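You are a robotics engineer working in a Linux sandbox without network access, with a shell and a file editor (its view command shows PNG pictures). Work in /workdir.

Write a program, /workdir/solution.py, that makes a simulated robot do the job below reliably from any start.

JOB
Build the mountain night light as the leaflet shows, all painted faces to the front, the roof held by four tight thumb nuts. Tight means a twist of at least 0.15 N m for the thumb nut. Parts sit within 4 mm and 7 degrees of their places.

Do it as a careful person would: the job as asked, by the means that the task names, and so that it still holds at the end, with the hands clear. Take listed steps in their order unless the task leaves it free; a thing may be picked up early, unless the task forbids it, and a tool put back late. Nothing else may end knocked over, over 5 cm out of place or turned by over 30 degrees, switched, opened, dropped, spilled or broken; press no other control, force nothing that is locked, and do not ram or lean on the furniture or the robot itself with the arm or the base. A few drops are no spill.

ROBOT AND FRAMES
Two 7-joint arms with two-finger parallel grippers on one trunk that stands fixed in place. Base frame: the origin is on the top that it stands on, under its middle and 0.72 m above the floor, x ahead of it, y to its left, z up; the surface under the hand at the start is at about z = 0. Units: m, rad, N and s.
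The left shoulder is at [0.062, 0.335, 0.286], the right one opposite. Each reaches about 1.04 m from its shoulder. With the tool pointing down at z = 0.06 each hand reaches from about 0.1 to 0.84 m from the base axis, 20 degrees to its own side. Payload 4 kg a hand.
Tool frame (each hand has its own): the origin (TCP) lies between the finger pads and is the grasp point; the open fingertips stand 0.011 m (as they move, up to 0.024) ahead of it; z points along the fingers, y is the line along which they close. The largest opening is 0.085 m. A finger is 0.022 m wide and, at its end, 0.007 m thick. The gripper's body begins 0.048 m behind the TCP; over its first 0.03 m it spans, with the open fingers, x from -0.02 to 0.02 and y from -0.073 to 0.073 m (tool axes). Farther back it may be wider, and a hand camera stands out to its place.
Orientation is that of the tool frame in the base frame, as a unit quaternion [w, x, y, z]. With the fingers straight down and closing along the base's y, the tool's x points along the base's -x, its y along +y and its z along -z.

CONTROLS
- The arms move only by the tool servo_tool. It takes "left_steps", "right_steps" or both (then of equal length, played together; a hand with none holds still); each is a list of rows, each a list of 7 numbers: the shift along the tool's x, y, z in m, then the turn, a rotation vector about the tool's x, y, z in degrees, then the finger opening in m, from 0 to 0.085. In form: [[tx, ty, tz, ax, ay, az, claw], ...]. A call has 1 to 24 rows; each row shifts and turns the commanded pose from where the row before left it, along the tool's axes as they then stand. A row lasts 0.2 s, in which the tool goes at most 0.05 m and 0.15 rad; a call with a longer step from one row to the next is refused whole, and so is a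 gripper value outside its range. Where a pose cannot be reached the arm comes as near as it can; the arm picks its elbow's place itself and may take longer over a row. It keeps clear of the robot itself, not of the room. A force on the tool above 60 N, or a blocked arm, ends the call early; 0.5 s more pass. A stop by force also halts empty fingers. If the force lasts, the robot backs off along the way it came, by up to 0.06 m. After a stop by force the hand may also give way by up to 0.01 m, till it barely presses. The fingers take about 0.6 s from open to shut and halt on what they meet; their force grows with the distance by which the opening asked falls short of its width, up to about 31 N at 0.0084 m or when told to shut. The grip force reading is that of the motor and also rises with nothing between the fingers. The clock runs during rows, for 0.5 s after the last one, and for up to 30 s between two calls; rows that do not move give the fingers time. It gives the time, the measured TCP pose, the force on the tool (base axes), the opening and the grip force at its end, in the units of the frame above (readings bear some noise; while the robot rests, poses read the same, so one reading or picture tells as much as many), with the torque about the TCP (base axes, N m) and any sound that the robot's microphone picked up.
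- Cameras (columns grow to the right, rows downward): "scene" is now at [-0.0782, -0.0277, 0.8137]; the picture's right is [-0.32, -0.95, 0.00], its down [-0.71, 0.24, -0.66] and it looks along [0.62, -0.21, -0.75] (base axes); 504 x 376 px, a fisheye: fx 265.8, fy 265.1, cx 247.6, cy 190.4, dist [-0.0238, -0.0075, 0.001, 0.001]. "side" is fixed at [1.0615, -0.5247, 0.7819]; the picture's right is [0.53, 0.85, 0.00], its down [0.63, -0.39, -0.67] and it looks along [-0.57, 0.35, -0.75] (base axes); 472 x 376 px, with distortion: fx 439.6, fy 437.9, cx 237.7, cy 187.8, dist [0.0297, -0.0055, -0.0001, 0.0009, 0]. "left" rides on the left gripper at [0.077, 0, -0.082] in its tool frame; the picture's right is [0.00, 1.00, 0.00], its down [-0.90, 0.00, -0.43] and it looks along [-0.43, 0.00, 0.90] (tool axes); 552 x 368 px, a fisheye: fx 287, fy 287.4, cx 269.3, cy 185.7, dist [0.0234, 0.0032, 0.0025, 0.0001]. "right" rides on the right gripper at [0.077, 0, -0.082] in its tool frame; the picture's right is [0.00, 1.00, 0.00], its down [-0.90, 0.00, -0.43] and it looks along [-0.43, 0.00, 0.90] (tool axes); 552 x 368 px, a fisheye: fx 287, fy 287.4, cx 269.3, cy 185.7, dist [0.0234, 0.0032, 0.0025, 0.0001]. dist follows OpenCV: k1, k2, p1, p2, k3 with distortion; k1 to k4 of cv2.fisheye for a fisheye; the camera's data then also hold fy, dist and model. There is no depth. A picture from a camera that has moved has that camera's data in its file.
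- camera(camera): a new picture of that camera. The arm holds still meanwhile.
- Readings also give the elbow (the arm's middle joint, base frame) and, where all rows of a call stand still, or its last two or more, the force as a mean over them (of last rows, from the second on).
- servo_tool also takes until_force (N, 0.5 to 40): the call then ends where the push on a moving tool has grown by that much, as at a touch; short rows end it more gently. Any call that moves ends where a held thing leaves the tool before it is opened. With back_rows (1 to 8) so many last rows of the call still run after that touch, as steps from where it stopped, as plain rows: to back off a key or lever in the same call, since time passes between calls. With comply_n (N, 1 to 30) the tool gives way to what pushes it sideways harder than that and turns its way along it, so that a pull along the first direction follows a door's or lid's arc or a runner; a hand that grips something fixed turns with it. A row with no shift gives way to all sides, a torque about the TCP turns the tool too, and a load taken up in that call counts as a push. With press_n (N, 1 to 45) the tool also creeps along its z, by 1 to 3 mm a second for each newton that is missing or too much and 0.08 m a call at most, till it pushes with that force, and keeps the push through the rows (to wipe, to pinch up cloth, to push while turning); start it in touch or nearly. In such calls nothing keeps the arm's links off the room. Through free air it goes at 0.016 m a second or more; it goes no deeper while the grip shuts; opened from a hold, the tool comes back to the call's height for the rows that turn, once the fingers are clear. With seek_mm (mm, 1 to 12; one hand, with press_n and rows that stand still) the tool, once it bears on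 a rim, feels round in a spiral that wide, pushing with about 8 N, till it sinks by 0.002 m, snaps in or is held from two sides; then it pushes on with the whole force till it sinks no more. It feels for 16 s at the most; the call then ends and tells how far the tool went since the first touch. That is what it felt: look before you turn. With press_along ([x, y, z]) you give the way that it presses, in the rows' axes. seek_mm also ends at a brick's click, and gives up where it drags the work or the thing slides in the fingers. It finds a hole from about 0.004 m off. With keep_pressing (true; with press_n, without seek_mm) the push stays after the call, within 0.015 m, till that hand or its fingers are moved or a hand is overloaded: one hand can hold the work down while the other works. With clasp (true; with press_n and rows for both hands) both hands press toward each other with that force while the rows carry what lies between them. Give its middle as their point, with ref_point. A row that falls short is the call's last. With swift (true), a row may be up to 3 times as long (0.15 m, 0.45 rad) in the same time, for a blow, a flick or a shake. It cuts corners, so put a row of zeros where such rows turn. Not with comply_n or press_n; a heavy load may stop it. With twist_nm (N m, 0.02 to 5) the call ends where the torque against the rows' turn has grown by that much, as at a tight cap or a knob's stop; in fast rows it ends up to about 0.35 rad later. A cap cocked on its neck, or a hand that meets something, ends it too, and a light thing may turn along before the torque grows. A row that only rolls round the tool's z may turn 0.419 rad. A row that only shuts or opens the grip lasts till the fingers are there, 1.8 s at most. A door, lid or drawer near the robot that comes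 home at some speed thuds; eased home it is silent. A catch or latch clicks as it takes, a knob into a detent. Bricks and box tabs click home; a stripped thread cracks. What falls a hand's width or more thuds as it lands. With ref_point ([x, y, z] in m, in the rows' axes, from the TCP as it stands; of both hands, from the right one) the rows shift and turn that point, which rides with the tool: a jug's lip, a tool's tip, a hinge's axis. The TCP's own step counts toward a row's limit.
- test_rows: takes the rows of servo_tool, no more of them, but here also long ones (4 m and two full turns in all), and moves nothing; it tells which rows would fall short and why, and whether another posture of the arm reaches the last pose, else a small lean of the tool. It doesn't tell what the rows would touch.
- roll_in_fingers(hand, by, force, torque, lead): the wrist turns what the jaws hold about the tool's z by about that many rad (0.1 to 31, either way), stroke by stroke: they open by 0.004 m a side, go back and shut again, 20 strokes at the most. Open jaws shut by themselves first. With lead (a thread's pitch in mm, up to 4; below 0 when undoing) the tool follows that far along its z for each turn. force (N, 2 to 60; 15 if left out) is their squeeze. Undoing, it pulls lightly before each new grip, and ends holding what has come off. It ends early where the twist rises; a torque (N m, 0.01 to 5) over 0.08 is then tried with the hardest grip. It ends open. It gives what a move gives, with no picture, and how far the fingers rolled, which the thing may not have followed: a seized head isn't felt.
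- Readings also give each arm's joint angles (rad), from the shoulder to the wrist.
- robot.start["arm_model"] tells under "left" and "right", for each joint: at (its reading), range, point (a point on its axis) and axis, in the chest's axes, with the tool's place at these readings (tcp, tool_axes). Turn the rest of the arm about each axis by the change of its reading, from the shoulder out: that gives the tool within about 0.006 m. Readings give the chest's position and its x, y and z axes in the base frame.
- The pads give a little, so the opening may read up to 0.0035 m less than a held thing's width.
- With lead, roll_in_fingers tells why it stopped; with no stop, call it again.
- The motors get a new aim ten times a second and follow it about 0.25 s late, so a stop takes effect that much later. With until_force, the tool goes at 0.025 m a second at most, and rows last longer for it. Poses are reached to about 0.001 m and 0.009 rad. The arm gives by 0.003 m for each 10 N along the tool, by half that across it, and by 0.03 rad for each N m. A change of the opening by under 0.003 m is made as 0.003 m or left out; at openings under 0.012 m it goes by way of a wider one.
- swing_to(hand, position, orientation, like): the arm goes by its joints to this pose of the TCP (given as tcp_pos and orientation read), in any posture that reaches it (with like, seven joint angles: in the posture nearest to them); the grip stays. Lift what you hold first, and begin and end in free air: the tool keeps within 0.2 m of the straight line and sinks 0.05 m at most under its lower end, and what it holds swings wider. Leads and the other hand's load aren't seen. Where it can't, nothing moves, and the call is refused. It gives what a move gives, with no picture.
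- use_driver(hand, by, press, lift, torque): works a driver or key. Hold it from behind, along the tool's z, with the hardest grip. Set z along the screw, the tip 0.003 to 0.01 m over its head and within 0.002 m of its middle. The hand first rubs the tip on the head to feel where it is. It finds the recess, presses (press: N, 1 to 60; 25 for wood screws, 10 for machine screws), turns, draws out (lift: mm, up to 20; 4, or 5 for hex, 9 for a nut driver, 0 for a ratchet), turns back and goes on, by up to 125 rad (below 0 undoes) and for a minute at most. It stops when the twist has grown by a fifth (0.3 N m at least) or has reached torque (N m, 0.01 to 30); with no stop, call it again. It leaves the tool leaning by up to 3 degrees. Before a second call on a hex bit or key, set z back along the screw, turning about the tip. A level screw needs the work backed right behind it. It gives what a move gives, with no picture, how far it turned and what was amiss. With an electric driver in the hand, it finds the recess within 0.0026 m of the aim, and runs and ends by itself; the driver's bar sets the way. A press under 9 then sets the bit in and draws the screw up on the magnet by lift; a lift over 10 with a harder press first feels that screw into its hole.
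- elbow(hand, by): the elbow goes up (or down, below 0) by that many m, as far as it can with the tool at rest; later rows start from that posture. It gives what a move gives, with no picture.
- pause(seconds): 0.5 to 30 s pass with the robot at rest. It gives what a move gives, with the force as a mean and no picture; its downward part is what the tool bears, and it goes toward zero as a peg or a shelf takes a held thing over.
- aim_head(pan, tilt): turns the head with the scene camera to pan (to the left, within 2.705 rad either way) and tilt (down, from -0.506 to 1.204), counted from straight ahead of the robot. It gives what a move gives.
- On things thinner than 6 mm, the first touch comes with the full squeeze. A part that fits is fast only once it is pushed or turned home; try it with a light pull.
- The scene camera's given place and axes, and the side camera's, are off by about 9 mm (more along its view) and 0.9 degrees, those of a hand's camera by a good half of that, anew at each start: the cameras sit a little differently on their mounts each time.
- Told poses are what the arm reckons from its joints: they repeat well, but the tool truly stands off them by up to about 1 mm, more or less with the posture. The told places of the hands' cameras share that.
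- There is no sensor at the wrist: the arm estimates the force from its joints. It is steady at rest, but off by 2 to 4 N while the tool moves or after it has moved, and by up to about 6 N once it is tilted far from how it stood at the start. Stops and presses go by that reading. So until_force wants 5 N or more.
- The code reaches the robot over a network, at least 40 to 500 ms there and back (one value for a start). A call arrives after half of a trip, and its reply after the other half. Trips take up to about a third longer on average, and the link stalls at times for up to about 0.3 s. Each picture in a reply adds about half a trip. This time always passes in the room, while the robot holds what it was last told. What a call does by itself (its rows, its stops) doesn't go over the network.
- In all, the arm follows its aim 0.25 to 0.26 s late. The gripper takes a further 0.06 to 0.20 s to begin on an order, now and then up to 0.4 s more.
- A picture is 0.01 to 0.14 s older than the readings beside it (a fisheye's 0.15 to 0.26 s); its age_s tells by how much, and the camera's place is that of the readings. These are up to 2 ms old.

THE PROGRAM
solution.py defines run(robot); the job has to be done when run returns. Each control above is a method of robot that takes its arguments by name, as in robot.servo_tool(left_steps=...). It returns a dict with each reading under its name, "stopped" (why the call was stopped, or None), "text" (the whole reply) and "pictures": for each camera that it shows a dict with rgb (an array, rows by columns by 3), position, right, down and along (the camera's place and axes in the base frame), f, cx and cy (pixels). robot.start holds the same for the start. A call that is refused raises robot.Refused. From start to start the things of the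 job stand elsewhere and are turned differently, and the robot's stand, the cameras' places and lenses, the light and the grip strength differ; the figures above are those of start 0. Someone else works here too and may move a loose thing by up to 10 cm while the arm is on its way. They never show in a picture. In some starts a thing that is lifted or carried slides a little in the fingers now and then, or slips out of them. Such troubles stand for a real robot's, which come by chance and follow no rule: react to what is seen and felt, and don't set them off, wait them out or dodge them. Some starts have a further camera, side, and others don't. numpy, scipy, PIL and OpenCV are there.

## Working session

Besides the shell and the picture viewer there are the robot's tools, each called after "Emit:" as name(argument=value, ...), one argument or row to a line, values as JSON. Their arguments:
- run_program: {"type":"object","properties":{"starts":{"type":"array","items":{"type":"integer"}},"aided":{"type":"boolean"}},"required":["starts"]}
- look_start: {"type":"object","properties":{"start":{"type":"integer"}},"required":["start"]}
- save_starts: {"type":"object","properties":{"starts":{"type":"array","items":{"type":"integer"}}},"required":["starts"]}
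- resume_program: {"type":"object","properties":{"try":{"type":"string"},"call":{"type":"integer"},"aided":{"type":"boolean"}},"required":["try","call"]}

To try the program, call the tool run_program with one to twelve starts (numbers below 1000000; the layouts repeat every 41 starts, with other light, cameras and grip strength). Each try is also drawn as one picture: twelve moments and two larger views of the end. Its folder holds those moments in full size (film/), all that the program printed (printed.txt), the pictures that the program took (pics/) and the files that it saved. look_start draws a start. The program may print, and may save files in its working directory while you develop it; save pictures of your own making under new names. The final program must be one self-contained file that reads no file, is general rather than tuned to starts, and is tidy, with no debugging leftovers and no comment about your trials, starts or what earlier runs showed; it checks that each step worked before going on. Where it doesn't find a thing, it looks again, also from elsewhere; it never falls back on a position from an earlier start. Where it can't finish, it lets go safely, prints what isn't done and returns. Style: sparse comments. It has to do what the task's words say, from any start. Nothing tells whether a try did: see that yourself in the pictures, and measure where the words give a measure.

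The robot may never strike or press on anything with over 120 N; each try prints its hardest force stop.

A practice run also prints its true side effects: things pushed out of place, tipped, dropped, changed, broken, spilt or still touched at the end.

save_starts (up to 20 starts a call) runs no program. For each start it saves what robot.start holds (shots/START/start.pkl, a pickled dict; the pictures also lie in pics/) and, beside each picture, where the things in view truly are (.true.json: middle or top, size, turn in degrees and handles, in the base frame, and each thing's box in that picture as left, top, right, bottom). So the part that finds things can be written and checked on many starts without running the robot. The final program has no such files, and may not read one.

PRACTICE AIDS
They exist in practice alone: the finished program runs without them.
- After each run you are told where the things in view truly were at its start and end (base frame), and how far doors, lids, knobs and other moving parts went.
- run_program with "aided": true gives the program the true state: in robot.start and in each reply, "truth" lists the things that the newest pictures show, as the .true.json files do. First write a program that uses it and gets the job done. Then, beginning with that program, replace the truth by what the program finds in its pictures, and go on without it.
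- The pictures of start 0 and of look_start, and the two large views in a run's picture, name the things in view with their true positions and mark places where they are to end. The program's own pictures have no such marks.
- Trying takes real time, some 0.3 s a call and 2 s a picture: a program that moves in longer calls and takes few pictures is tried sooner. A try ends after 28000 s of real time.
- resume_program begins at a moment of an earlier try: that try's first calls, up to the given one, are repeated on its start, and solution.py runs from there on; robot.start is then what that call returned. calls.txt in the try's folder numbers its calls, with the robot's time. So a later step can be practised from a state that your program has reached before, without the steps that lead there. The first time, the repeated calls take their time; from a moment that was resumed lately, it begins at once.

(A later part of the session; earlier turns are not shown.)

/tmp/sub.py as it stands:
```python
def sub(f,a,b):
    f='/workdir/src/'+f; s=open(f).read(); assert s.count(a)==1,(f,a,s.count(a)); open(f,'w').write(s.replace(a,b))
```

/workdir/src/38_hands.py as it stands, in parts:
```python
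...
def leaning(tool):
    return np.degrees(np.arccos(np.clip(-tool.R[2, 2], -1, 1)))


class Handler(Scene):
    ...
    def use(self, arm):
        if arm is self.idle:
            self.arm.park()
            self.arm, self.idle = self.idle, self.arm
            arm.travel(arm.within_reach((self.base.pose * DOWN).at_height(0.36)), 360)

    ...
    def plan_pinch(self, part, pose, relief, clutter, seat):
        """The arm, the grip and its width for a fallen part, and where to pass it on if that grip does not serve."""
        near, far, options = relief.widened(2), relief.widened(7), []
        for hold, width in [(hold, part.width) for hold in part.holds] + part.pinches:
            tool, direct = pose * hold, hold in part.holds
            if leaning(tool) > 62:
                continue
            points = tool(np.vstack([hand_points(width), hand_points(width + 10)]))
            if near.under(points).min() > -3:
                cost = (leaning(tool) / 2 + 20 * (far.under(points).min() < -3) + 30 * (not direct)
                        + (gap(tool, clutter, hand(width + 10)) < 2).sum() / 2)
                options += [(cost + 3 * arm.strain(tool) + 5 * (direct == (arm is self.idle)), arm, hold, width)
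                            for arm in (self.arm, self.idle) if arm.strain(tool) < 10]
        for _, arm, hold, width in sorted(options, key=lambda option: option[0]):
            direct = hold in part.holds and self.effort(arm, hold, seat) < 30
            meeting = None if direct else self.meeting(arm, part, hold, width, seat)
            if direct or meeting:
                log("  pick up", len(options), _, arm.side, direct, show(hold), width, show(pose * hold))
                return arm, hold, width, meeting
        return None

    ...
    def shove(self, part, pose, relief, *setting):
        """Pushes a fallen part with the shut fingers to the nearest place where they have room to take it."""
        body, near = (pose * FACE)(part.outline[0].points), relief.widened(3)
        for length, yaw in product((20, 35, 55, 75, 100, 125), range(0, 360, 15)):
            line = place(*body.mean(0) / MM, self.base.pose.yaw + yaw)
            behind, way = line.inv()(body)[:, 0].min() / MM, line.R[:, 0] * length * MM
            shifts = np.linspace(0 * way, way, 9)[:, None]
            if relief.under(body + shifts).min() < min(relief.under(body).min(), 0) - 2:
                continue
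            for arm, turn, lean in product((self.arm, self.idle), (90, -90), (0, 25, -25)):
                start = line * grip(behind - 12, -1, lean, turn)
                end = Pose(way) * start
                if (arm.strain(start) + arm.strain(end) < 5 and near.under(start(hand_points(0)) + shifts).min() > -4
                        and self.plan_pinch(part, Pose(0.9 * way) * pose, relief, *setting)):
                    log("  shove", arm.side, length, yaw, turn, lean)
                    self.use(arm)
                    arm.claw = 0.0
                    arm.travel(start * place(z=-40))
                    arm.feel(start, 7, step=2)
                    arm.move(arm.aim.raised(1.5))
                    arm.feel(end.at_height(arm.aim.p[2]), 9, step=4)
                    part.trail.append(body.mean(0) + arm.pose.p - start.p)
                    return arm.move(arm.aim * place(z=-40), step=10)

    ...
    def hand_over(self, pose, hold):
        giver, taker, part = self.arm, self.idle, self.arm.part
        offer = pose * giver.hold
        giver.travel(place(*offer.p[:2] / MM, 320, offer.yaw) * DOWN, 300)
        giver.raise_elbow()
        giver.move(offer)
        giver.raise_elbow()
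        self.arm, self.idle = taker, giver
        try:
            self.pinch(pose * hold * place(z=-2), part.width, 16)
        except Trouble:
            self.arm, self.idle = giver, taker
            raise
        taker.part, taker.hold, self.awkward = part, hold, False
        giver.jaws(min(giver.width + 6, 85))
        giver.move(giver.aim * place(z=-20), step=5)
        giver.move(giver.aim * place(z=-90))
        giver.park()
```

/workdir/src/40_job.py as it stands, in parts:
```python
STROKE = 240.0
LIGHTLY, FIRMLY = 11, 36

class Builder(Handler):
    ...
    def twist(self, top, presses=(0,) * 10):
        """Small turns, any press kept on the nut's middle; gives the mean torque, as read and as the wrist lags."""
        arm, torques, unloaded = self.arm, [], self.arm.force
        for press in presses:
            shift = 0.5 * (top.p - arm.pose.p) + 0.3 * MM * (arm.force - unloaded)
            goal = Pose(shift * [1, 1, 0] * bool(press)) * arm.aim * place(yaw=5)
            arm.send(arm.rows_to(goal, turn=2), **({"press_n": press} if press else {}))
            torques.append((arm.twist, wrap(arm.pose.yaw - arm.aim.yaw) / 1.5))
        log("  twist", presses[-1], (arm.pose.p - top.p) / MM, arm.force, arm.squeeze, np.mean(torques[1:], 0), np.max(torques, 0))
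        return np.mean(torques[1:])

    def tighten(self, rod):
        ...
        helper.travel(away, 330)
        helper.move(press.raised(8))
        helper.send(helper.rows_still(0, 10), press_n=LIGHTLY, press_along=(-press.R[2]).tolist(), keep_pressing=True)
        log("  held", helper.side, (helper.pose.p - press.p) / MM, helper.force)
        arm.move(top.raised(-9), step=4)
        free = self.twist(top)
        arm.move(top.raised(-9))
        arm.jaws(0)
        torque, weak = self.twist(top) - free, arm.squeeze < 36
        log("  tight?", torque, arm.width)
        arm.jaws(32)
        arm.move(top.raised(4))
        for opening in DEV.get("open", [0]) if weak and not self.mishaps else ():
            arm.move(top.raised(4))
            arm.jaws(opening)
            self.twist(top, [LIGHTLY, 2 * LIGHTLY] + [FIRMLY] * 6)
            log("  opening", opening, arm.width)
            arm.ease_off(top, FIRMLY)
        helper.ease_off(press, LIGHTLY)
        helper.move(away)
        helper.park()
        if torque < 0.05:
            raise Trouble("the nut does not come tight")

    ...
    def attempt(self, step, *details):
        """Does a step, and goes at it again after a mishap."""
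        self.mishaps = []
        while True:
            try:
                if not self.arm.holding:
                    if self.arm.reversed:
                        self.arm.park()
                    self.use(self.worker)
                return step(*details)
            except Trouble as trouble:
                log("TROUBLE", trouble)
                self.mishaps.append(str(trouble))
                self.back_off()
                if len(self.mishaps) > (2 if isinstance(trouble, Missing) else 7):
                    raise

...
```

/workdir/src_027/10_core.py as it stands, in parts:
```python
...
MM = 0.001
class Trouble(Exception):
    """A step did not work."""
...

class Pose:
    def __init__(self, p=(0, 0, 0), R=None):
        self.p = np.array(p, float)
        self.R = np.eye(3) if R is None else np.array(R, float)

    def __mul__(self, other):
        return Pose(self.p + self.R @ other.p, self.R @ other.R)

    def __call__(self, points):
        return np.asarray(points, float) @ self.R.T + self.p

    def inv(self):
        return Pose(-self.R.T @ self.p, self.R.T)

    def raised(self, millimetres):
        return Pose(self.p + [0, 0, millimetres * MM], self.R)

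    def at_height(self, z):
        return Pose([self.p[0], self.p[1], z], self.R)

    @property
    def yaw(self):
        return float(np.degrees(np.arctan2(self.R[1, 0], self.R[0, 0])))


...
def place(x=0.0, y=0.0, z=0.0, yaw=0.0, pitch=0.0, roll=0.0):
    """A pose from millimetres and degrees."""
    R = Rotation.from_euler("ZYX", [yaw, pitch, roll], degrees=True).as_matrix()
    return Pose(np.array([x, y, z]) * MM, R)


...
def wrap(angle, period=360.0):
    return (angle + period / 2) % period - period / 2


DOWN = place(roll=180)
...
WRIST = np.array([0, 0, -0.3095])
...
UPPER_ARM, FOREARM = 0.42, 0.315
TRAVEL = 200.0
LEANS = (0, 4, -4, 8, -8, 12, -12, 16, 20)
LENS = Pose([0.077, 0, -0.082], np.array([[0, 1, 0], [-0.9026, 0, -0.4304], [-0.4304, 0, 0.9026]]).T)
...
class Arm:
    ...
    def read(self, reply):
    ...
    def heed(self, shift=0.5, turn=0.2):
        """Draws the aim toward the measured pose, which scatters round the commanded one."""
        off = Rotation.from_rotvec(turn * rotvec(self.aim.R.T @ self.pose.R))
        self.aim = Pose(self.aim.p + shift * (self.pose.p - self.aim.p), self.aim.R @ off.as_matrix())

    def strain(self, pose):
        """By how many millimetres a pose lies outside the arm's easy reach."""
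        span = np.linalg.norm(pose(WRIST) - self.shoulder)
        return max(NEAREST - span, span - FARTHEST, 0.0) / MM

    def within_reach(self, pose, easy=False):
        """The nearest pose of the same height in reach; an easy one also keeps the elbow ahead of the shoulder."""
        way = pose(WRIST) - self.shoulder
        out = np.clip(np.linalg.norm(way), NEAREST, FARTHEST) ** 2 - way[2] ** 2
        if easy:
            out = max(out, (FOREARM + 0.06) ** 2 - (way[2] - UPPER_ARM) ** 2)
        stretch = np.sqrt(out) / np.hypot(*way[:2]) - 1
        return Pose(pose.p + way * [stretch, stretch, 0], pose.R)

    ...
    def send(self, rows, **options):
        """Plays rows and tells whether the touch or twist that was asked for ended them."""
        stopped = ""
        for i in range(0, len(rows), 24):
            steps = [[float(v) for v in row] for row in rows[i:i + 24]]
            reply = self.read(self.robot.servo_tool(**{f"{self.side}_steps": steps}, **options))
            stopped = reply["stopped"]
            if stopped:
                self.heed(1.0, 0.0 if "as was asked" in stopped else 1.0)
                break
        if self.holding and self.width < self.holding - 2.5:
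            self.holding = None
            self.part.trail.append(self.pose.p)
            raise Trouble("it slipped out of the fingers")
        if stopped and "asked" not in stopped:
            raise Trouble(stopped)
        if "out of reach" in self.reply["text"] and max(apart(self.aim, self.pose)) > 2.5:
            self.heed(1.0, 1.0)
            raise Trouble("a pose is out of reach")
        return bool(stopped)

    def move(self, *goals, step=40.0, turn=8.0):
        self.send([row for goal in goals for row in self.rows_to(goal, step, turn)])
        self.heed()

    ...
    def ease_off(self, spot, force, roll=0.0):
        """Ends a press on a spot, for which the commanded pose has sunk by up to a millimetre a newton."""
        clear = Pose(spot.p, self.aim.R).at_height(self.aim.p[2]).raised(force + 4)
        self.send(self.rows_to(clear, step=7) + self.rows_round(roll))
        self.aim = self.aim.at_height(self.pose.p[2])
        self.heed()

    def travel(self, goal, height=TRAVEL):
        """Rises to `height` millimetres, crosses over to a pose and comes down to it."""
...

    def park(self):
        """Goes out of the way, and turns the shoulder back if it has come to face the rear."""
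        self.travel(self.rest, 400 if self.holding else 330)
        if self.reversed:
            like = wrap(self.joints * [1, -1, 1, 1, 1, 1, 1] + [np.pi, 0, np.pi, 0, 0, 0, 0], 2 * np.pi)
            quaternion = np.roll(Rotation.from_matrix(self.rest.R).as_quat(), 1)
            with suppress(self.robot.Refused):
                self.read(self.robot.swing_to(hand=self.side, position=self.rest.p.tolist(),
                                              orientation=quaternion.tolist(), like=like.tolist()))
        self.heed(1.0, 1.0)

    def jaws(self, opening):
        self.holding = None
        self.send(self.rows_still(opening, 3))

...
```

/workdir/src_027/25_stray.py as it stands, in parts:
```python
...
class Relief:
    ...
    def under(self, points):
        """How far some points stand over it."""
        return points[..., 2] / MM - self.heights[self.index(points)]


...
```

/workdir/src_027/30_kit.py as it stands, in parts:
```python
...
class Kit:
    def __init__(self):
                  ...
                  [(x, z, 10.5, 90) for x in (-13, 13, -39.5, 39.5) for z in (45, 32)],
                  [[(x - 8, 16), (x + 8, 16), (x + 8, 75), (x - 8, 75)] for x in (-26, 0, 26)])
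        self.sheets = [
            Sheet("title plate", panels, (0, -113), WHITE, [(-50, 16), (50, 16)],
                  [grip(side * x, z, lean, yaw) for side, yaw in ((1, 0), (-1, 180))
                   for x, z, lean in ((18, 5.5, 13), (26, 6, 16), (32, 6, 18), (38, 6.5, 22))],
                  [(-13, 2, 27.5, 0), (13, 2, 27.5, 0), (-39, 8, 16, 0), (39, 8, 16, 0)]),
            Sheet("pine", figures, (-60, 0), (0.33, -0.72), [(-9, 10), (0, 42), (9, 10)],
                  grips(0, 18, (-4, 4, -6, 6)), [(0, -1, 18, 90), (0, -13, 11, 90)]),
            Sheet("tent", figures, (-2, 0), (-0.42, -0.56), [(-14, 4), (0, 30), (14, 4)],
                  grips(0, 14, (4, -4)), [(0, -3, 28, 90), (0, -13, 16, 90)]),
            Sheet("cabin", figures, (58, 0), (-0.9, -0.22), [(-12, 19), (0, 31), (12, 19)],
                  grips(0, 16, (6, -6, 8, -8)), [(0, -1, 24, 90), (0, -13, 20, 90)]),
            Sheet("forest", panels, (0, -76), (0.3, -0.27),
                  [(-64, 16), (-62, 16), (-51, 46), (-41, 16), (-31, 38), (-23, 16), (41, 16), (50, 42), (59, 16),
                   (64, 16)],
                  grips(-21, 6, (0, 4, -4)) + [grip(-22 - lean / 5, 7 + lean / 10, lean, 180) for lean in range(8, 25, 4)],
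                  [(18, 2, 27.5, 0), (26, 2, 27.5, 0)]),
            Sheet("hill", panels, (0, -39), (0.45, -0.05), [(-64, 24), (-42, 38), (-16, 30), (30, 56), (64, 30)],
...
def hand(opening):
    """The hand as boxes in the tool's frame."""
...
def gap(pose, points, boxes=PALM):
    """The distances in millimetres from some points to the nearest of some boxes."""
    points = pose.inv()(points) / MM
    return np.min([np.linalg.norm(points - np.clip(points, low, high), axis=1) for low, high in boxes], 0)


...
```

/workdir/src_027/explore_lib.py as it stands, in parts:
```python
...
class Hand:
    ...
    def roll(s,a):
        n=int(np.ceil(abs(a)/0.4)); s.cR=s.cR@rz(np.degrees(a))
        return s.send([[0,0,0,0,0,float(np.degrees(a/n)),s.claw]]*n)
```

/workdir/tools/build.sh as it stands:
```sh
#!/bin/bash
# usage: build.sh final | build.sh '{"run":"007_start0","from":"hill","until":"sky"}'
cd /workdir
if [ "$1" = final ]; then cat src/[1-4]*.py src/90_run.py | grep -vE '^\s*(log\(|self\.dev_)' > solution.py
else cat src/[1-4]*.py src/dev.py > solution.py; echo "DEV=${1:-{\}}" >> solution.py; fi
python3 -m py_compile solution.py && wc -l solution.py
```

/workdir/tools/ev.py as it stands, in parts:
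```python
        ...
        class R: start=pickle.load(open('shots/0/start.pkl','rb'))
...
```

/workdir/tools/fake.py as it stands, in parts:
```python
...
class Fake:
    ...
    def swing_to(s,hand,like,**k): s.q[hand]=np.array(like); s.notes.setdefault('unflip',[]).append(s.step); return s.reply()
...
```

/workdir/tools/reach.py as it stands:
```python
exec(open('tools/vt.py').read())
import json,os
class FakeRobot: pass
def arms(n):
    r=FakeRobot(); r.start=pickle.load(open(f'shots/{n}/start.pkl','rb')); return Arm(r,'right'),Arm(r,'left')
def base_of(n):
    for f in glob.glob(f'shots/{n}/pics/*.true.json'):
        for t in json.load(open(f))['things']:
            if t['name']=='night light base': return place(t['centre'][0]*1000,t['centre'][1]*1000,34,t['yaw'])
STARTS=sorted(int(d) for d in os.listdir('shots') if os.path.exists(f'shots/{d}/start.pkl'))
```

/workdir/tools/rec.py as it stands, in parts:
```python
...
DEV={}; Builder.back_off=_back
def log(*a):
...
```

```bash
cd /workdir; cat tools/rec.py; python3 - <<'E'
exec(open('/tmp/sub.py').read())
sub('10_core.py','''class Pose:
''','''class OutOfReach(Trouble):
    """An arm could not go on."""


class Pose:
''')
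sub('10_core.py','raise Trouble("a pose is out of reach")','raise OutOfReach("a pose is out of reach")')
sub('10_core.py','''TRAVEL = 200.0
''','''EASY_POSTURE = [0.0, 0.3, 0.5, 1.35, 0.0, 1.6]
TRAVEL = 200.0
''')
sub('10_core.py','''    def within_reach(self''','''    def cramp(self, pose):
        """The strain on the way to a pose, and more if the wrist bends too far or comes near the other shoulder."""
        cramps = []
        for tool in (pose, self.within_reach((pose * place(z=-70)).at_height(0.26))):
            way = tool(WRIST) - self.shoulder
            span = np.linalg.norm(way)
            dip = np.arccos(np.clip((span ** 2 + FOREARM ** 2 - UPPER_ARM ** 2) / (2 * span * FOREARM), -1, 1))
            forearm = Rotation.from_euler("ZY", [np.arctan2(way[1], way[0]), dip - np.arcsin(way[2] / span)])
            bend = np.degrees(np.arccos(forearm.apply([1, 0, 0]) @ tool.R[:, 2]))
            room = np.hypot(*(tool(WRIST) - self.shoulder * [1, -1, 1])[:2]) / MM
            cramps.append(self.strain(tool) + 3 * max(bend - 111, 0.0) + max(280 - room, 0.0))
        return max(cramps)

    def within_reach(self''')
sub('10_core.py','''    def park(self):
        """Goes out of the way, and turns the shoulder back if it has come to face the rear."""
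        self.travel(self.rest, 400 if self.holding else 330)
        if self.reversed:
            like = wrap(self.joints * [1, -1, 1, 1, 1, 1, 1] + [np.pi, 0, np.pi, 0, 0, 0, 0], 2 * np.pi)
            quaternion = np.roll(Rotation.from_matrix(self.rest.R).as_quat(), 1)
            with suppress(self.robot.Refused):
                self.read(self.robot.swing_to(hand=self.side, position=self.rest.p.tolist(),
                                              orientation=quaternion.tolist(), like=like.tolist()))
        self.heed(1.0, 1.0)
''','''    def swing(self, goal):
        """Goes by its joints to a pose in free air, into an easy posture."""
        quaternion = np.roll(Rotation.from_matrix(goal.R).as_quat(), 1)
        with suppress(self.robot.Refused):
            self.read(self.robot.swing_to(hand=self.side, position=goal.p.tolist(), orientation=quaternion.tolist(),
                                          like=[*EASY_POSTURE, 0.0]))
        self.heed(1.0, 1.0)

    def untangle(self):
        """Gets from a posture that has no way on into the free air ahead of the shoulder."""
        ahead = place(450, self.rest.p[1] / MM / 4, 400)
        with suppress(OutOfReach):
            self.move(ahead * place(yaw=self.aim.yaw) * DOWN, step=20)
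        if self.pose.p[2] > 0.25:
            self.swing(ahead * DOWN)

    def park(self):
        """Goes out of the way, and turns the shoulder back if it has come to face the rear."""
        try:
            self.travel(self.rest, 400 if self.holding else 330)
        except OutOfReach:
            self.untangle()
            self.travel(self.rest, 400)
        self.heed(1.0, 1.0)
        if self.reversed:
            self.swing(self.rest)
''')
sub('10_core.py','EASY_POSTURE = [0.0, 0.3, 0.5, 1.35, 0.0, 1.6]','EASY_POSTURE = [0.0, 0.3, 0.5, 1.35, 0.0, 1.6, 0.0]')
sub('10_core.py','like=[*EASY_POSTURE, 0.0]','like=EASY_POSTURE')

sub('40_job.py','''        self.mishaps = []
        while True:
            try:
                if not self.arm.holding:
                    if self.arm.reversed:
                        self.arm.park()
                    self.use(self.worker)
                return step(*details)
            except Trouble as trouble:
                log("TROUBLE", trouble)
                self.mishaps.append(str(trouble))
''','''        self.mishaps, stuck = [], False
        while True:
            try:
                if stuck or self.arm.reversed:
                    self.arm.park()
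                if not self.arm.holding:
                    self.use(self.worker)
                return step(*details)
            except Trouble as trouble:
                log("TROUBLE", trouble)
                stuck = isinstance(trouble, OutOfReach)
                self.mishaps.append(str(trouble))
''')
sub('40_job.py','LIGHTLY, FIRMLY = 11, 36','LIGHTLY, FIRMLY, HARD = 11, 36, 44')
sub('40_job.py','return np.mean(torques[1:])','return np.mean(torques[1:], 0)')
sub('40_job.py','torque, weak = self.twist(top) - free, arm.squeeze < 36','torque, weak = np.mean(self.twist(top) - free), arm.squeeze < 37')
sub('40_job.py','''        for opening in DEV.get("open", [0]) if weak and not self.mishaps else ():
            arm.move(top.raised(4))
            arm.jaws(opening)
            self.twist(top, [LIGHTLY, 2 * LIGHTLY] + [FIRMLY] * 6)
            log("  opening", opening, arm.width)
            arm.ease_off(top, FIRMLY)
''','''        if weak:
            arm.jaws(8)
            torque = max(torque, (self.twist(top, [LIGHTLY, 2 * LIGHTLY] + [FIRMLY] * 5) - free)[0])
            with suppress(Trouble):  # an outstretched arm cannot press this hard
                self.twist(top, [HARD - 4, HARD, HARD])
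            arm.ease_off(top, HARD)
''')
sub('40_job.py','if torque < 0.05:','if torque < 0.07:')
sub('38_hands.py','''        giver.park()
''','''        giver.park()
        if taker.reversed:
            taker.park()
''')
sub('38_hands.py','''            if near.under(points).min() > -3:
                cost = (leaning(tool) / 2 + 20 * (far.under(points).min() < -3) + 30 * (not direct)
                        + (gap(tool, clutter, hand(width + 10)) < 2).sum() / 2)
                options += [(cost + 3 * arm.strain(tool) + 5 * (direct == (arm is self.idle)), arm, hold, width)
                            for arm in (self.arm, self.idle) if arm.strain(tool) < 10]
''','''            sunk = -near.under(points).min()
            if sunk < 3:
                cost = (leaning(tool) / 2 + 8 * max(sunk - 1, 0.0) + 20 * (far.under(points).min() < -3)
                        + 30 * (not direct) + (gap(tool, clutter, hand(width + 10)) < 2).sum() / 2
                        + self.random.uniform(0, 6 * len(self.mishaps[2:])))
                options += [(cost + 3 * arm.cramp(tool) + 5 * (direct == (arm is self.idle)), arm, hold, width)
                            for arm in (self.arm, self.idle) if arm.cramp(tool) < 10]
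''')
sub('38_hands.py','''        self.mishaps = []
''','''        self.mishaps = []
        self.random = np.random.default_rng(0)
''')
sub('38_hands.py','if (arm.strain(start) + arm.strain(end) < 5 and','if (arm.cramp(start) + arm.cramp(end) < 5 and')
sub('38_hands.py','(20, 35, 55, 75, 100, 125)','(20, 35, 55, 75, 100, 125, 150, 180, 210)')
sub('30_kit.py','[(0, -1, 18, 90), (0, -13, 11, 90)]','[(0, -1, 18, 90), (0, 5, 18, 90), (0, -13, 11, 90)]')
sub('30_kit.py','[(0, -3, 28, 90), (0, -13, 16, 90)]','[(0, z, 28, 90) for z in (-3, 2, 7)] + [(0, -13, 16, 90)]')
E
```

```text
"""offline recovery on saved drops with the kinematic fake: python3 tools/rec.py 0/91 o0/86 ..."""
import sys; ARGS=sys.argv[1:]; sys.argv=sys.argv[:1]
exec(open('tools/ev.py').read()); RealFit=Fit
src=open('tools/fake.py').read(); r=open('tools/reach.py').read(); exec(r[r.index('import json'):]); exec(src[src.index("exec(open('tools/kin"):])
DEV={}; Builder.back_off=_back
def log(*a):
    if a[0].strip() in('TROUBLE','fallen','pick up','shove'): print('  ',*[round(float(v),2) if isinstance(v,(float,np.floating)) else v.round() if isinstance(v,np.ndarray) else v for v in a],end=';')
for c in ARGS:
    d,old,shots,part=case(c); r=Fake(int(c.lstrip('o').split('/')[0])%41)
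    candidates=lambda *a,**k:[(1,r.B)]; calibrate=lambda *a:(Pose(),r.B,0); b=Builder(r); b.attempt(b.prepare); r.notes={}; r.step='rec'; t0=r.t
    T=all_things(b)
    for k,t in all_things(old).items():
        if t.pose or t.spots or t.load: T[k].pose,T[k].spots,T[k].load=t.pose,t.spots,{q:(s,T[o.name]) for q,(s,o) in t.load.items()}
    part=T[part.name]; b.mishaps=['x']; part.trail=[d['point']]; seen=[]; part.spots=[]; part.pose=None
    def lc(arm,point):
        if seen: raise Trouble('looks elsewhere')
        seen.append(1); return shots
    Arm.look_closely=lc; print(c,part.name,end=' '); t=time.time()
    try:
        if part in b.sheets: b.set_sheet(part)
        else: b.recover(part); b.stand_aside()
    except Trouble as e: print('   TROUBLE',e,end=';')
    print('  ',b.arm.side,round(r.t-t0),'s',round(time.time()-t),'cpu',{k:len(v) for k,v in r.notes.items() if k=='SHORT'},flush=True)
```

```bash
cd /workdir; tools/build.sh '{}' ; cat tools/ev.py | head -30; for r in 026 027; do for d in runs/${r}_*; do ls $d | grep drop_ | sed "s/drop_0*//;s/.pkl//" | tr '\n' ' ' | sed "s/^/${d#runs/}: /"; echo; done; done | grep -v '^$'
```

```text
1821 solution.py
"""search on saved drop pictures vs truth: ev.py 19/268 o10/86 ... (o = run 016; RUN=027 for others)"""
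exec(open('tools/runs.py').read()); import warnings,os; warnings.simplefilter('ignore'); cv2.setNumThreads(1)
_ec=edge_cloud
def edge_cloud(*a):
    f=f'/tmp/cl_{RUN}_{CASE.replace("/","_")}.npy'
    if not os.path.exists(f): np.save(f,_ec(*a))
    return np.load(f)
RUN=os.environ.get('RUN','026')
def case(c):
    global CASE; CASE=c; n,k=c.lstrip('o').split('/')
    if c[0]=='o':
        d=drop(f'runs/016_start{n}/drop_{int(k):04d}.pkl'); shots=d['shots']; d['point']=d['source'].p; d['truth']=[d['truth']]
        class R: start=pickle.load(open('shots/0/start.pkl','rb'))
        b=Builder(R); T=all_things(b)
        for k in ('base','panel rack','figure rack'):
            p,load=d['things'][k]; T[k].pose=p and Pose(*p); T[k].load={q:((T[q].slot if k=='base' else T[q].stall),T[q]) for q in load if q in T and T[q] in b.sheets}
    else: d,b,shots=saved(f'runs/{RUN}_start{n}/drop_{int(k):04d}.pkl')
    part=all_things(b)[d['step'].rstrip(' 1234')]
    return d,b,shots,part
if __name__=='__main__':
  for c in sys.argv[1:]:
    d,b,shots,part=case(c); t0=time.time(); s=b.survey(part,shots,d['point']); sc,pose,cl=b.find_fallen(s,d['point']); pickle.dump((sc,PK(pose),cl),open(f'/tmp/fp_{RUN}_{c.replace("/","_")}.pkl','wb'))
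    st=s.standing(part.rack.pose*part.stall)[0] if part in b.sheets else 0
    mid=pose(np.mean(part.box,0)*MM); T=[t for T in d['truth'] for t in T or [] if part.name.split()[-1] in t['name']]
    t=min(T,key=lambda t:np.linalg.norm(mid-t['centre'])) if T else dict(centre=[0,0,0],tilt=-1,yaw=0)
    print(f"{c:8}{part.name[:8]:9}{sc:.2f} st {st:.2f} err {np.linalg.norm(mid-t['centre'])/MM:3.0f} tilt {np.degrees(np.arccos(pose.R[2,2])):.0f}/{t['tilt']} yaw {wrap(pose.yaw-t['yaw']):.0f} far {np.hypot(*(mid-d['point'])[:2])/MM:.0f}/{np.hypot(*(t['centre']-d['point'])[:2])/MM:.0f}",flush=True)
026_start0: 91 112 990 1101 
026_start10: 115 245 
026_start11: 131 223 257 291 325 359 393 427 472 632 784 
026_start19: 157 268 289 310 331 352 378 399 420 441 462 483 574 
026_start3: 110 131 152 173 194 228 262 283 304 325 346 367 399 431 506 527 548 569 590 658 
026_start4: 91 112 133 159 180 219 240 277 363 1051 1077 1103 1129 1155 1181 1202 1223 1249 1333 
026_start60: 90 118 613 679 752 823 
026_start7: 89 110 131 152 173 200 221 242 263 284 305 388 409 519 540 561 582 603 630 651 672 693 714 735 788 831 
027_start64: 153 396 
027_start69: 91 
027_start70: 115 221 
027_start72: 110 142 174 260 301 328 355 382 409 436 477 546 682 754 775 796 817 856 877 898 919 
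```

```bash
cd /workdir; (RUN=027 timeout 550 python3 tools/rec.py 69/91 70/221 72/110 > /tmp/r1.txt 2>&1 &) ; RUN=027 timeout 550 python3 tools/rec.py 72/260 72/301 72/682 > /tmp/r2.txt 2>&1; sleep 5; cat /tmp/r1.txt /tmp/r2.txt | cut -c1-500
```

```text
69/91 title plate      fallen 0.36 [-243. -114.   -3.   -0.    0.   -2.] 2631;     pick up 5 55.8 right True [-19.  -0.  29. 180. -16. 180.] 4.0 [ 226. -300.   60. -179.  -16. -178.];   right 54 s 15 cpu {}
70/221 cabin      fallen 0.36 [  24. -131.    8. -173.  -43.  166.] 722;     pick up 25 39.5 right False [ 18.   0. -21. 180.  30.  -0.] 4.0 [ 551. -131.   69.   39.   14. -170.];   left 93 s 15 cpu {}
72/110 pine      fallen 0.89 [ -55. -169.  -32.  166.    1.  -90.] 1627;     pick up 14 70.23 right False [ -0. -24.  -2.  90.  74.  -0.] 18 [ 507. -167.   25.  115.   16.  179.];   left 85 s 15 cpu {}
72/260 tent      fallen 0.52 [  -5. -103.  -16.   -0.   -2. -107.] 1134;     pick up 32 34.82 right False [ -0. -24. -20. -90. -74.  -0.] 16 [512. -95.  47. 129.   1. 178.];   left 82 s 14 cpu {}
72/301 tent      fallen 0.58 [  10. -100.  -24.    8.   -1.  -88.] 1506;     pick up 6 51.05 right False [ -0. -22.   7. -90. -90.   0.] 28 [509. -70.  32. 137.  -2. 179.];   left 83 s 15 cpu {}
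72/682 sky      fallen 0.36 [-235.   41.   -3.    2.   -2.  -20.] 1261;     pick up 17 65.27 left False [ 74.   0. 106.   0.  60. 180.] 4.0 [265. -45. 133.  11.  53. 145.];   right 77 s 15 cpu {}
```

```bash
cd /workdir; (RUN=026 timeout 560 python3 tools/rec.py 0/91 0/990 0/1101 10/115 10/245 11/131 11/223 19/157 19/268 3/110 3/506 3/658 4/91 4/363 60/90 7/89 7/388 7/788 > /tmp/r1.txt 2>&1 &) ; timeout 550 python3 tools/fake.py 0 3 14 19 2>&1 | cut -c1-420; cat /tmp/r1.txt | cut -c1-330
```

```text
0 3 right 1124 {'jump': (42, 'title plate'), 'swivel': (33, 'light bar'), 'j6': (108, 'tightening nut 1'), '-j6': (-19, 'tightening nut 2'), '-j2': (12, 'mountain'), 'flip': ('right', 'hill')}
3 40 left 1096 {'jump': (17, 'pillar 2'), 'swivel': (65, 'survey'), 'j6': (104, 'tightening nut 1'), '-j6': (-8, 'tightening nut 2'), '-j2': (11, 'tightening nut 2'), 'flip': ('right', 'tightening nut 2')}
14 -1 right 1123 {'jump': (36, 'title plate'), 'swivel': (37, 'right screen'), 'j6': (109, 'tightening nut 1'), '-j6': (-20, 'tightening nut 2'), '-j2': (10, 'mountain'), 'flip': ('right', 'title plate')}
19 2 right 1126 {'jump': (49, 'title plate'), 'swivel': (39, 'pillar 1'), 'j6': (110, 'tightening nut 1'), '-j6': (-15, 'tightening nut 2'), '-j2': (11, 'tightening nut 4'), 'flip': ('right', 'title plate')}
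0/91 title plate      fallen 0.36 [-242. -116.   -3.   -0.    0.   -0.] 1694;     pick up 14 43.74 right True [-29.  -0.  29. 180. -22. 180.] 4.0 [ 245. -297.   60. -178.  -22. -180.];   right 54 s 10 cpu {}
0/990 tent      fallen 0.29 [   2. -121.   -6.    3.   -2.    2.] 496;   right 43 s 10 cpu {}
```

```bash
cd /workdir; cat src/20_vision.py
```

```text
WARM = (1.0, 0.0, -0.6)
LIGHT = (0.5, 0.4, 0.1)
BLUE = (0.0, 0.2, 0.8)
ANY = None
OPPONENTS = ((0.4, 0.4, 0.2), (1.5, -1.5, 0.0), (0.6, 0.6, -1.2))


def unit(v):
    return v / np.maximum(np.linalg.norm(v, axis=-1, keepdims=True), 1e-12)


class Box:
    """Something that hides what lies behind it; its corners are in millimetres."""

    def __init__(self, pose, low, high):
        self.pose, self.low, self.high = pose, np.array(low) * MM, np.array(high) * MM

    def hides(self, eye, points):
        back = self.pose.inv()
        start = back(eye)
        way = back(points) - start
        way[abs(way) < 1e-12] = 1e-12
        a, b = (self.low - start) / way, (self.high - start) / way
        enter, leave = np.minimum(a, b).max(1), np.maximum(a, b).min(1)
        return (enter < leave) & (enter < 1) & (leave > 0)


class Shot:
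    """A picture from a hand camera, whose true place differs from the told one by `mount`."""

    def __init__(self, picture, mount, tool, opening):
        axes = Rotation.from_matrix(np.array([picture["right"], picture["down"], picture["along"]]).T)
        self.told = Pose(picture["position"], axes.as_matrix())
        self.eye = self.told * mount
        self.tool = tool
        self.rgb = np.asarray(picture["rgb"], np.float32)
        self.focal = np.array([picture["f"], picture.get("fy", picture["f"])])
        self.centre = np.array([picture["cx"], picture["cy"]])
        self.dist = np.array(picture.get("dist", np.zeros(4)), float)
        self.opening = opening
        self.channels = {}
        self.blockers = self.fingers()

    def fingers(self):
        half, tip = self.opening / 2, tip_at(self.opening)
        boxes = [Box(self.tool, (-22, -76, -80), (22, 76, -40))]
        for side in (self.tool, self.tool * place(yaw=180)):
            boxes += [Box(side, (-12.5, half - 1, tip - 40), (12.5, half + 15, tip + 1.5)),
                      Box(side, (-21, half - 1, -60), (21, half + 34, tip - 36)),
                      Box(side, (-15, half + 20, -60), (15, 76, tip - 46))]
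        return boxes

    def channel(self, mix):
        if mix not in self.channels:
            self.channels[mix] = self.rgb @ np.array(mix, np.float32)
        return self.channels[mix]

    def project(self, points, eye=None):
        eye = eye or self.eye
        q = (points - eye.p) @ eye.R
        r = np.hypot(q[..., 0], q[..., 1])
        theta = np.arctan2(r, q[..., 2])
        t, k = theta * theta, self.dist
        scale = theta * (1 + t * (k[0] + t * (k[1] + t * (k[2] + t * k[3])))) / np.maximum(r, 1e-12)
        return q[..., :2] * scale[..., None] * self.focal + self.centre

    def sees(self, points, blockers=()):
        uv = self.project(points)
        height, width = self.rgb.shape[:2]
        ok = (uv > 4).all(1) & (uv < [width - 5, height - 5]).all(1)
        for box in [*self.blockers, *blockers]:
            ok &= ~box.hides(self.eye.p, points)
        return ok

    def pixels(self, uv):
        i = np.rint(uv).astype(int).clip(0, np.array(self.rgb.shape[1::-1]) - 1)
        return i[..., 1], i[..., 0]

    def colours(self, points):
        return self.rgb[self.pixels(self.project(points))]

    def sample(self, mix, uv):
        if mix is ANY:
            return np.stack([self.sample(mix, uv) for mix in OPPONENTS], -1)
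        return map_coordinates(self.channel(mix), [uv[..., 1], uv[..., 0]], order=1, mode="nearest")


class Edges:
    """Points on a thing's edges, with the direction along each edge and the one in which `mix` grows."""

    def __init__(self, mix, points, along, up):
        self.mix, self.points, self.along, self.up = mix, points, along, up


def rectangle(mix, x, y, z, length, width, dark=False, spacing=2.0, margin=1.3):
    points, along, up = [], [], []
    for normal, depth, span in (((1, 0), length, width), ((-1, 0), length, width),
                                ((0, 1), width, length), ((0, -1), width, length)):
        n = np.array([*normal, 0.0])
        t = np.array([-n[1], n[0], 0.0])
        count = max(2, int((span - 2 * margin) / spacing))
        for s in np.linspace(margin - span / 2, span / 2 - margin, count):
            points.append(np.array([x, y, z]) + n * depth / 2 + t * s)
            along.append(t)
            up.append(n if dark else -n)
    return Edges(mix, np.array(points) * MM, np.array(along), np.array(up))


def circle(mix, x, y, z, diameter, dark=False, count=24):
    a = np.arange(count) * 2 * np.pi / count
    n = np.c_[np.cos(a), np.sin(a), 0 * a]
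    points = np.array([x, y, z]) + n * diameter / 2
    return Edges(mix, points * MM, np.c_[-n[:, 1], n[:, 0], 0 * a], n if dark else -n)


def lines(mix, corners, z=0.0, spacing=1.5, margin=0.8):
    """Edges from corner to corner; `mix` grows to their right."""
    points, along = [], []
    corners = np.c_[corners, np.full(len(corners), z)]
    for a, b in zip(corners, corners[1:]):
        length = np.linalg.norm(b - a)
        for s in np.linspace(margin, length - margin, max(2, int(length / spacing))):
            points.append(a + (b - a) * s / length)
            along.append((b - a) / length)
    return Edges(mix, np.array(points) * MM, np.array(along), np.cross(along, [0, 0, 1]))


def doubled(x, y):
    """A direction at twice its angle, which makes it equal to its opposite."""
    return np.array([x * x - y * y, 2 * x * y])


class Match:
    """Where the edges of a model were found in one shot."""

    def __init__(self, shot, model, pose, reach, blockers=(), contrast=9.0):
        self.shot = shot
        parts = []
        for index, edges in enumerate(model):
            world = pose(edges.points)
            seen = shot.sees(world, blockers)
            if not seen.any():
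                continue
            world = world[seen]
            uv = shot.project(world)
            along = unit(shot.project(world + edges.along[seen] @ pose.R.T * 1e-4) - uv)
            up = shot.project(world + edges.up[seen] @ pose.R.T * 1e-4) - uv
            normal = np.c_[along[:, 1], -along[:, 0]]
            normal *= np.sign((normal * up).sum(1))[:, None]
            steps = np.arange(-reach - 1.25, reach + 1.3, 0.25)
            line = uv[:, None] + normal[:, None] * steps[None, :, None]
            profile = sum(shot.sample(edges.mix, line + d * along[:, None]) for d in (-0.7, 0.0, 0.7)) / 3
            rise, offsets = profile[:, 6:] - profile[:, :-6], steps[3:-3]
            if edges.mix is ANY:
                rise = np.linalg.norm(rise, axis=-1)
            peak = (rise * np.exp(-0.5 * (offsets / (1.2 * reach)) ** 2)).argmax(1).clip(2, len(offsets) - 3)
            row = np.arange(len(peak))
            for _ in range(2):
                peak = (peak + np.sign(rise[row, peak + 1] - rise[row, peak - 1]).astype(int)
                        * (np.maximum(rise[row, peak + 1], rise[row, peak - 1]) > rise[row, peak])
                        ).clip(2, len(offsets) - 3)
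            a, b, c = rise[row, peak - 2], rise[row, peak], rise[row, peak + 2]
            offset = offsets[peak] + 0.5 * np.clip(0.5 * (a - c) / np.minimum(a - 2 * b + c, -1e-6), -1, 1)
            found = (b > contrast * np.clip(shot.sample(LIGHT, uv) / 140, 0.4, 1)) & (abs(offset) < reach - 0.1)
            parts.append((edges.points[seen], uv + normal * offset[:, None], normal, found, np.full(len(uv), index)))
        if not parts:
            parts = [(np.zeros((0, 3)), np.zeros((0, 2)), np.zeros((0, 2)), np.zeros(0, bool), np.zeros(0, int))]
        points, uv, normal, found, group = (np.concatenate(column) for column in zip(*parts))
        self.expected = np.bincount(group, minlength=len(model))
        self.points, self.uv, self.normal, self.group = points[found], uv[found], normal[found], group[found]

    def errors(self, pose, eye=None):
        return ((self.shot.project(pose(self.points), eye) - self.uv) * self.normal).sum(1)


class Fit:
    """The pose that lays a model on its edges. `freedom` is the doubt about each of nudge()'s six numbers."""

    def __init__(self, shots, model, guess, freedom, blockers=(), reaches=(4, 2.5, 1.8), contrast=9.0):
        free = np.flatnonzero(freedom)
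        doubt = np.array(freedom, float)[free]
        x = np.zeros(len(free) + len(model))

        def pose_of(x):
            v = np.zeros(6)
            v[free] = x[:len(free)]
            return guess * nudge(v)

        def errors(x):
            pose = pose_of(x)
            return np.concatenate([m.errors(pose) - x[len(free):][m.group] for m in matches])

        for reach in reaches:
            matches = [Match(shot, model, pose_of(x), reach, blockers, contrast) for shot in shots]
            for _ in range(3):
                e = errors(x)
                weight = 1 / (1 + (e / (0.25 * reach)) ** 2) / 0.4 ** 2
                slope = np.array([(errors(x + d) - e) / 0.01 for d in np.eye(len(x))[:len(free)] * 0.01]).T
                groups = np.concatenate([m.group for m in matches])
                J = np.c_[slope.reshape(len(e), len(free)), -np.eye(len(model))[groups]]
                prior = np.r_[doubt, np.full(len(model), 0.15)] ** -2.0
                normal = J.T @ (J * weight[:, None]) + np.diag(prior)
                x = x - np.linalg.solve(normal, J.T @ (weight * e) + prior * x)
        self.pose, self.matches = pose_of(x), matches
        self.good = np.bincount(groups[abs(errors(x)) < 0.8], minlength=len(model))
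        self.expected = sum(m.expected for m in matches)
        self.share = self.good.sum() / max(self.expected.sum(), 1)

    def shows(self, share):
        return self.share > share and self.expected.sum() > 24 and (self.good >= 0.6 * share * self.expected).all()


def candidates(shots, model, around, radius, yaws, count=3, blockers=(), cell=1.5):
    """The best upright poses of a model within `radius` mm of `around`, by the slopes of its level edges."""
    size = max(np.linalg.norm(edges.points[:, :2], axis=1).max() for edges in model) / MM
    border = int(size / cell) + 3
    half = int(radius / cell) + border
    ticks = np.arange(-half, half + 1) * cell * MM
    x, y = np.meshgrid(ticks, ticks)
    layers = {}
    for edges in model:
        layers.setdefault((edges.mix, round(edges.points[0, 2], 4)), []).append(edges)
    slopes = {}
    for mix, z in layers:
        points = around(np.c_[x.ravel(), y.ravel(), np.full(x.size, z)])
        total, seen = np.zeros((2, *x.shape), np.float32), np.zeros(x.shape, np.float32)
        for shot in shots:
            visible = shot.sees(points, blockers).reshape(x.shape)
            flat = cv2.GaussianBlur(shot.sample(mix, shot.project(points).reshape(*x.shape, 2)), (0, 0), 0.7)
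            slope = np.array([cv2.Sobel(flat, cv2.CV_32F, 1, 0), cv2.Sobel(flat, cv2.CV_32F, 0, 1)]) / 8
            if mix is ANY:
                slope = doubled(*slope).sum(-1)
                slope /= np.sqrt(np.hypot(*slope)) + 1e-6
            total += slope / (np.hypot(*slope) + 3.3 * cell) * visible
            seen += visible
        slopes[mix, z] = total / np.maximum(seen, max(1.0, len(shots) / 2))
    scores = []
    for yaw in yaws:
        R = place(yaw=yaw).R
        score = 0
        for key, group in layers.items():
            spot = np.rint(np.concatenate([e.points for e in group]) @ R.T / (cell * MM)).astype(int) + border
            up = np.concatenate([e.up for e in group]) @ R.T
            if key[0] is ANY:
                up = doubled(*up.T[:2]).T
            for axis in (0, 1):
                kernel = np.zeros((2 * border + 1,) * 2, np.float32)
                np.add.at(kernel, (spot[:, 1], spot[:, 0]), up[:, axis])
                score = score + cv2.matchTemplate(slopes[key][axis], kernel, cv2.TM_CCORR)
        scores.append(score / sum(len(edges.points) for edges in model))
    best, which = np.max(scores, 0), np.argmax(scores, 0)
    peaks = np.argwhere(best == maximum_filter(best, size=int(8 / cell) * 2 + 1))
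    peaks = sorted(peaks, key=lambda ij: -best[ij[0], ij[1]])[:count]
    middle = half - border
    return [(best[i, j], around * place((j - middle) * cell, (i - middle) * cell, 0, yaws[which[i, j]]))
            for i, j in peaks]


def calibrate(shots, model, guesses, height):
    """Finds the camera's place on its mount and the model's pose from shots taken with the wrist turned."""
    start = place(*guesses[0].p[:2] / MM, height, guesses[0].yaw)
    doubt = np.r_[6, 6, 6, 0.6, 0.6, 0.6, 50, 50, 0.5, 10, 0.5, np.tile([0.3] * 3 + [0.05] * 3, len(shots))]

    def unpack(x):
        mount = nudge(x[:6])
        eyes = [shot.told * mount * nudge(v) for shot, v in zip(shots, x[11:].reshape(-1, 6))]
        return mount, start * place(*x[6:10]), eyes

    def residuals(x):
        _, pose, eyes = unpack(x)
        return np.concatenate([(m.errors(pose, eye) - x[10]) / 0.4 for m, eye in zip(matches, eyes)] + [x / doubt])

    matches = [Match(shot, model, guess, 2.0) for shot, guess in zip(shots, guesses)]
    x = least_squares(residuals, np.zeros(len(doubt)), x_scale=doubt, max_nfev=6).x
    for _ in range(2):
        _, pose, eyes = unpack(x)
        for shot, eye in zip(shots, eyes):
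            shot.eye = eye
        matches = [Match(shot, model, pose, 1.8) for shot in shots]
        x = least_squares(residuals, x, x_scale=doubt, loss="soft_l1", max_nfev=8).x
    mount, pose, _ = unpack(x)
    for shot in shots:
        shot.eye = shot.told * mount
    return mount, pose, float(np.median(abs(residuals(x)))) * 0.4


def fit_in_hand(sheet, hold, shots, tools):
    """The tool's pose on a held sheet, from pictures that the other hand took with the tool at `tools`."""
    for shot, tool in zip(shots, tools):
        shot.eye, shot.blockers = hold * tool.inv() * shot.eye, []
    finger = hold * place(yaw=180 * (hold.inv()(shots[0].eye.p)[1] < 0)) * place(0, SHEET / 2, TIP, roll=-90)
    guess = candidates(shots, FINGER, finger, 4.5, [0.0], 1, cell=0.5)[0][1]
    seen = Fit(shots, FINGER, guess, (0.4, 0.4, 0, 0, 0, 0), (), (1.8, 1.8), 3.0)
    for shot in shots:
        shot.eye = finger * seen.pose.inv() * shot.eye
        shot.blockers = [Box(hold, (-12.5, -10, -15), (12.5, 10, TIP + 1)), Box(hold, (-20, -30, -90), (20, 30, -15))]
    face = place(y=SHEET / 2 * np.sign(shots[0].eye.p[1]), roll=90)
    guesses = candidates(shots, sheet.outline, face * place(y=-8), 24, np.arange(-16, 17, 1.0), cell=1.0)
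    fit = max((Fit(shots, sheet.outline, guess, (2, 2, 0, 0, 0, 2), (), (2.5, 1.8), 6.0) for _, guess in guesses),
              key=lambda fit: fit.share - 0.004 * sum(apart(face, fit.pose)))
    log("  in hand", show(finger.inv() * seen.pose)[:2], seen.share, show(fit.pose * face.inv())[::2], fit.share, fit.expected.sum())
    return face * fit.pose.inv() * hold if fit.share > 0.45 else hold
```

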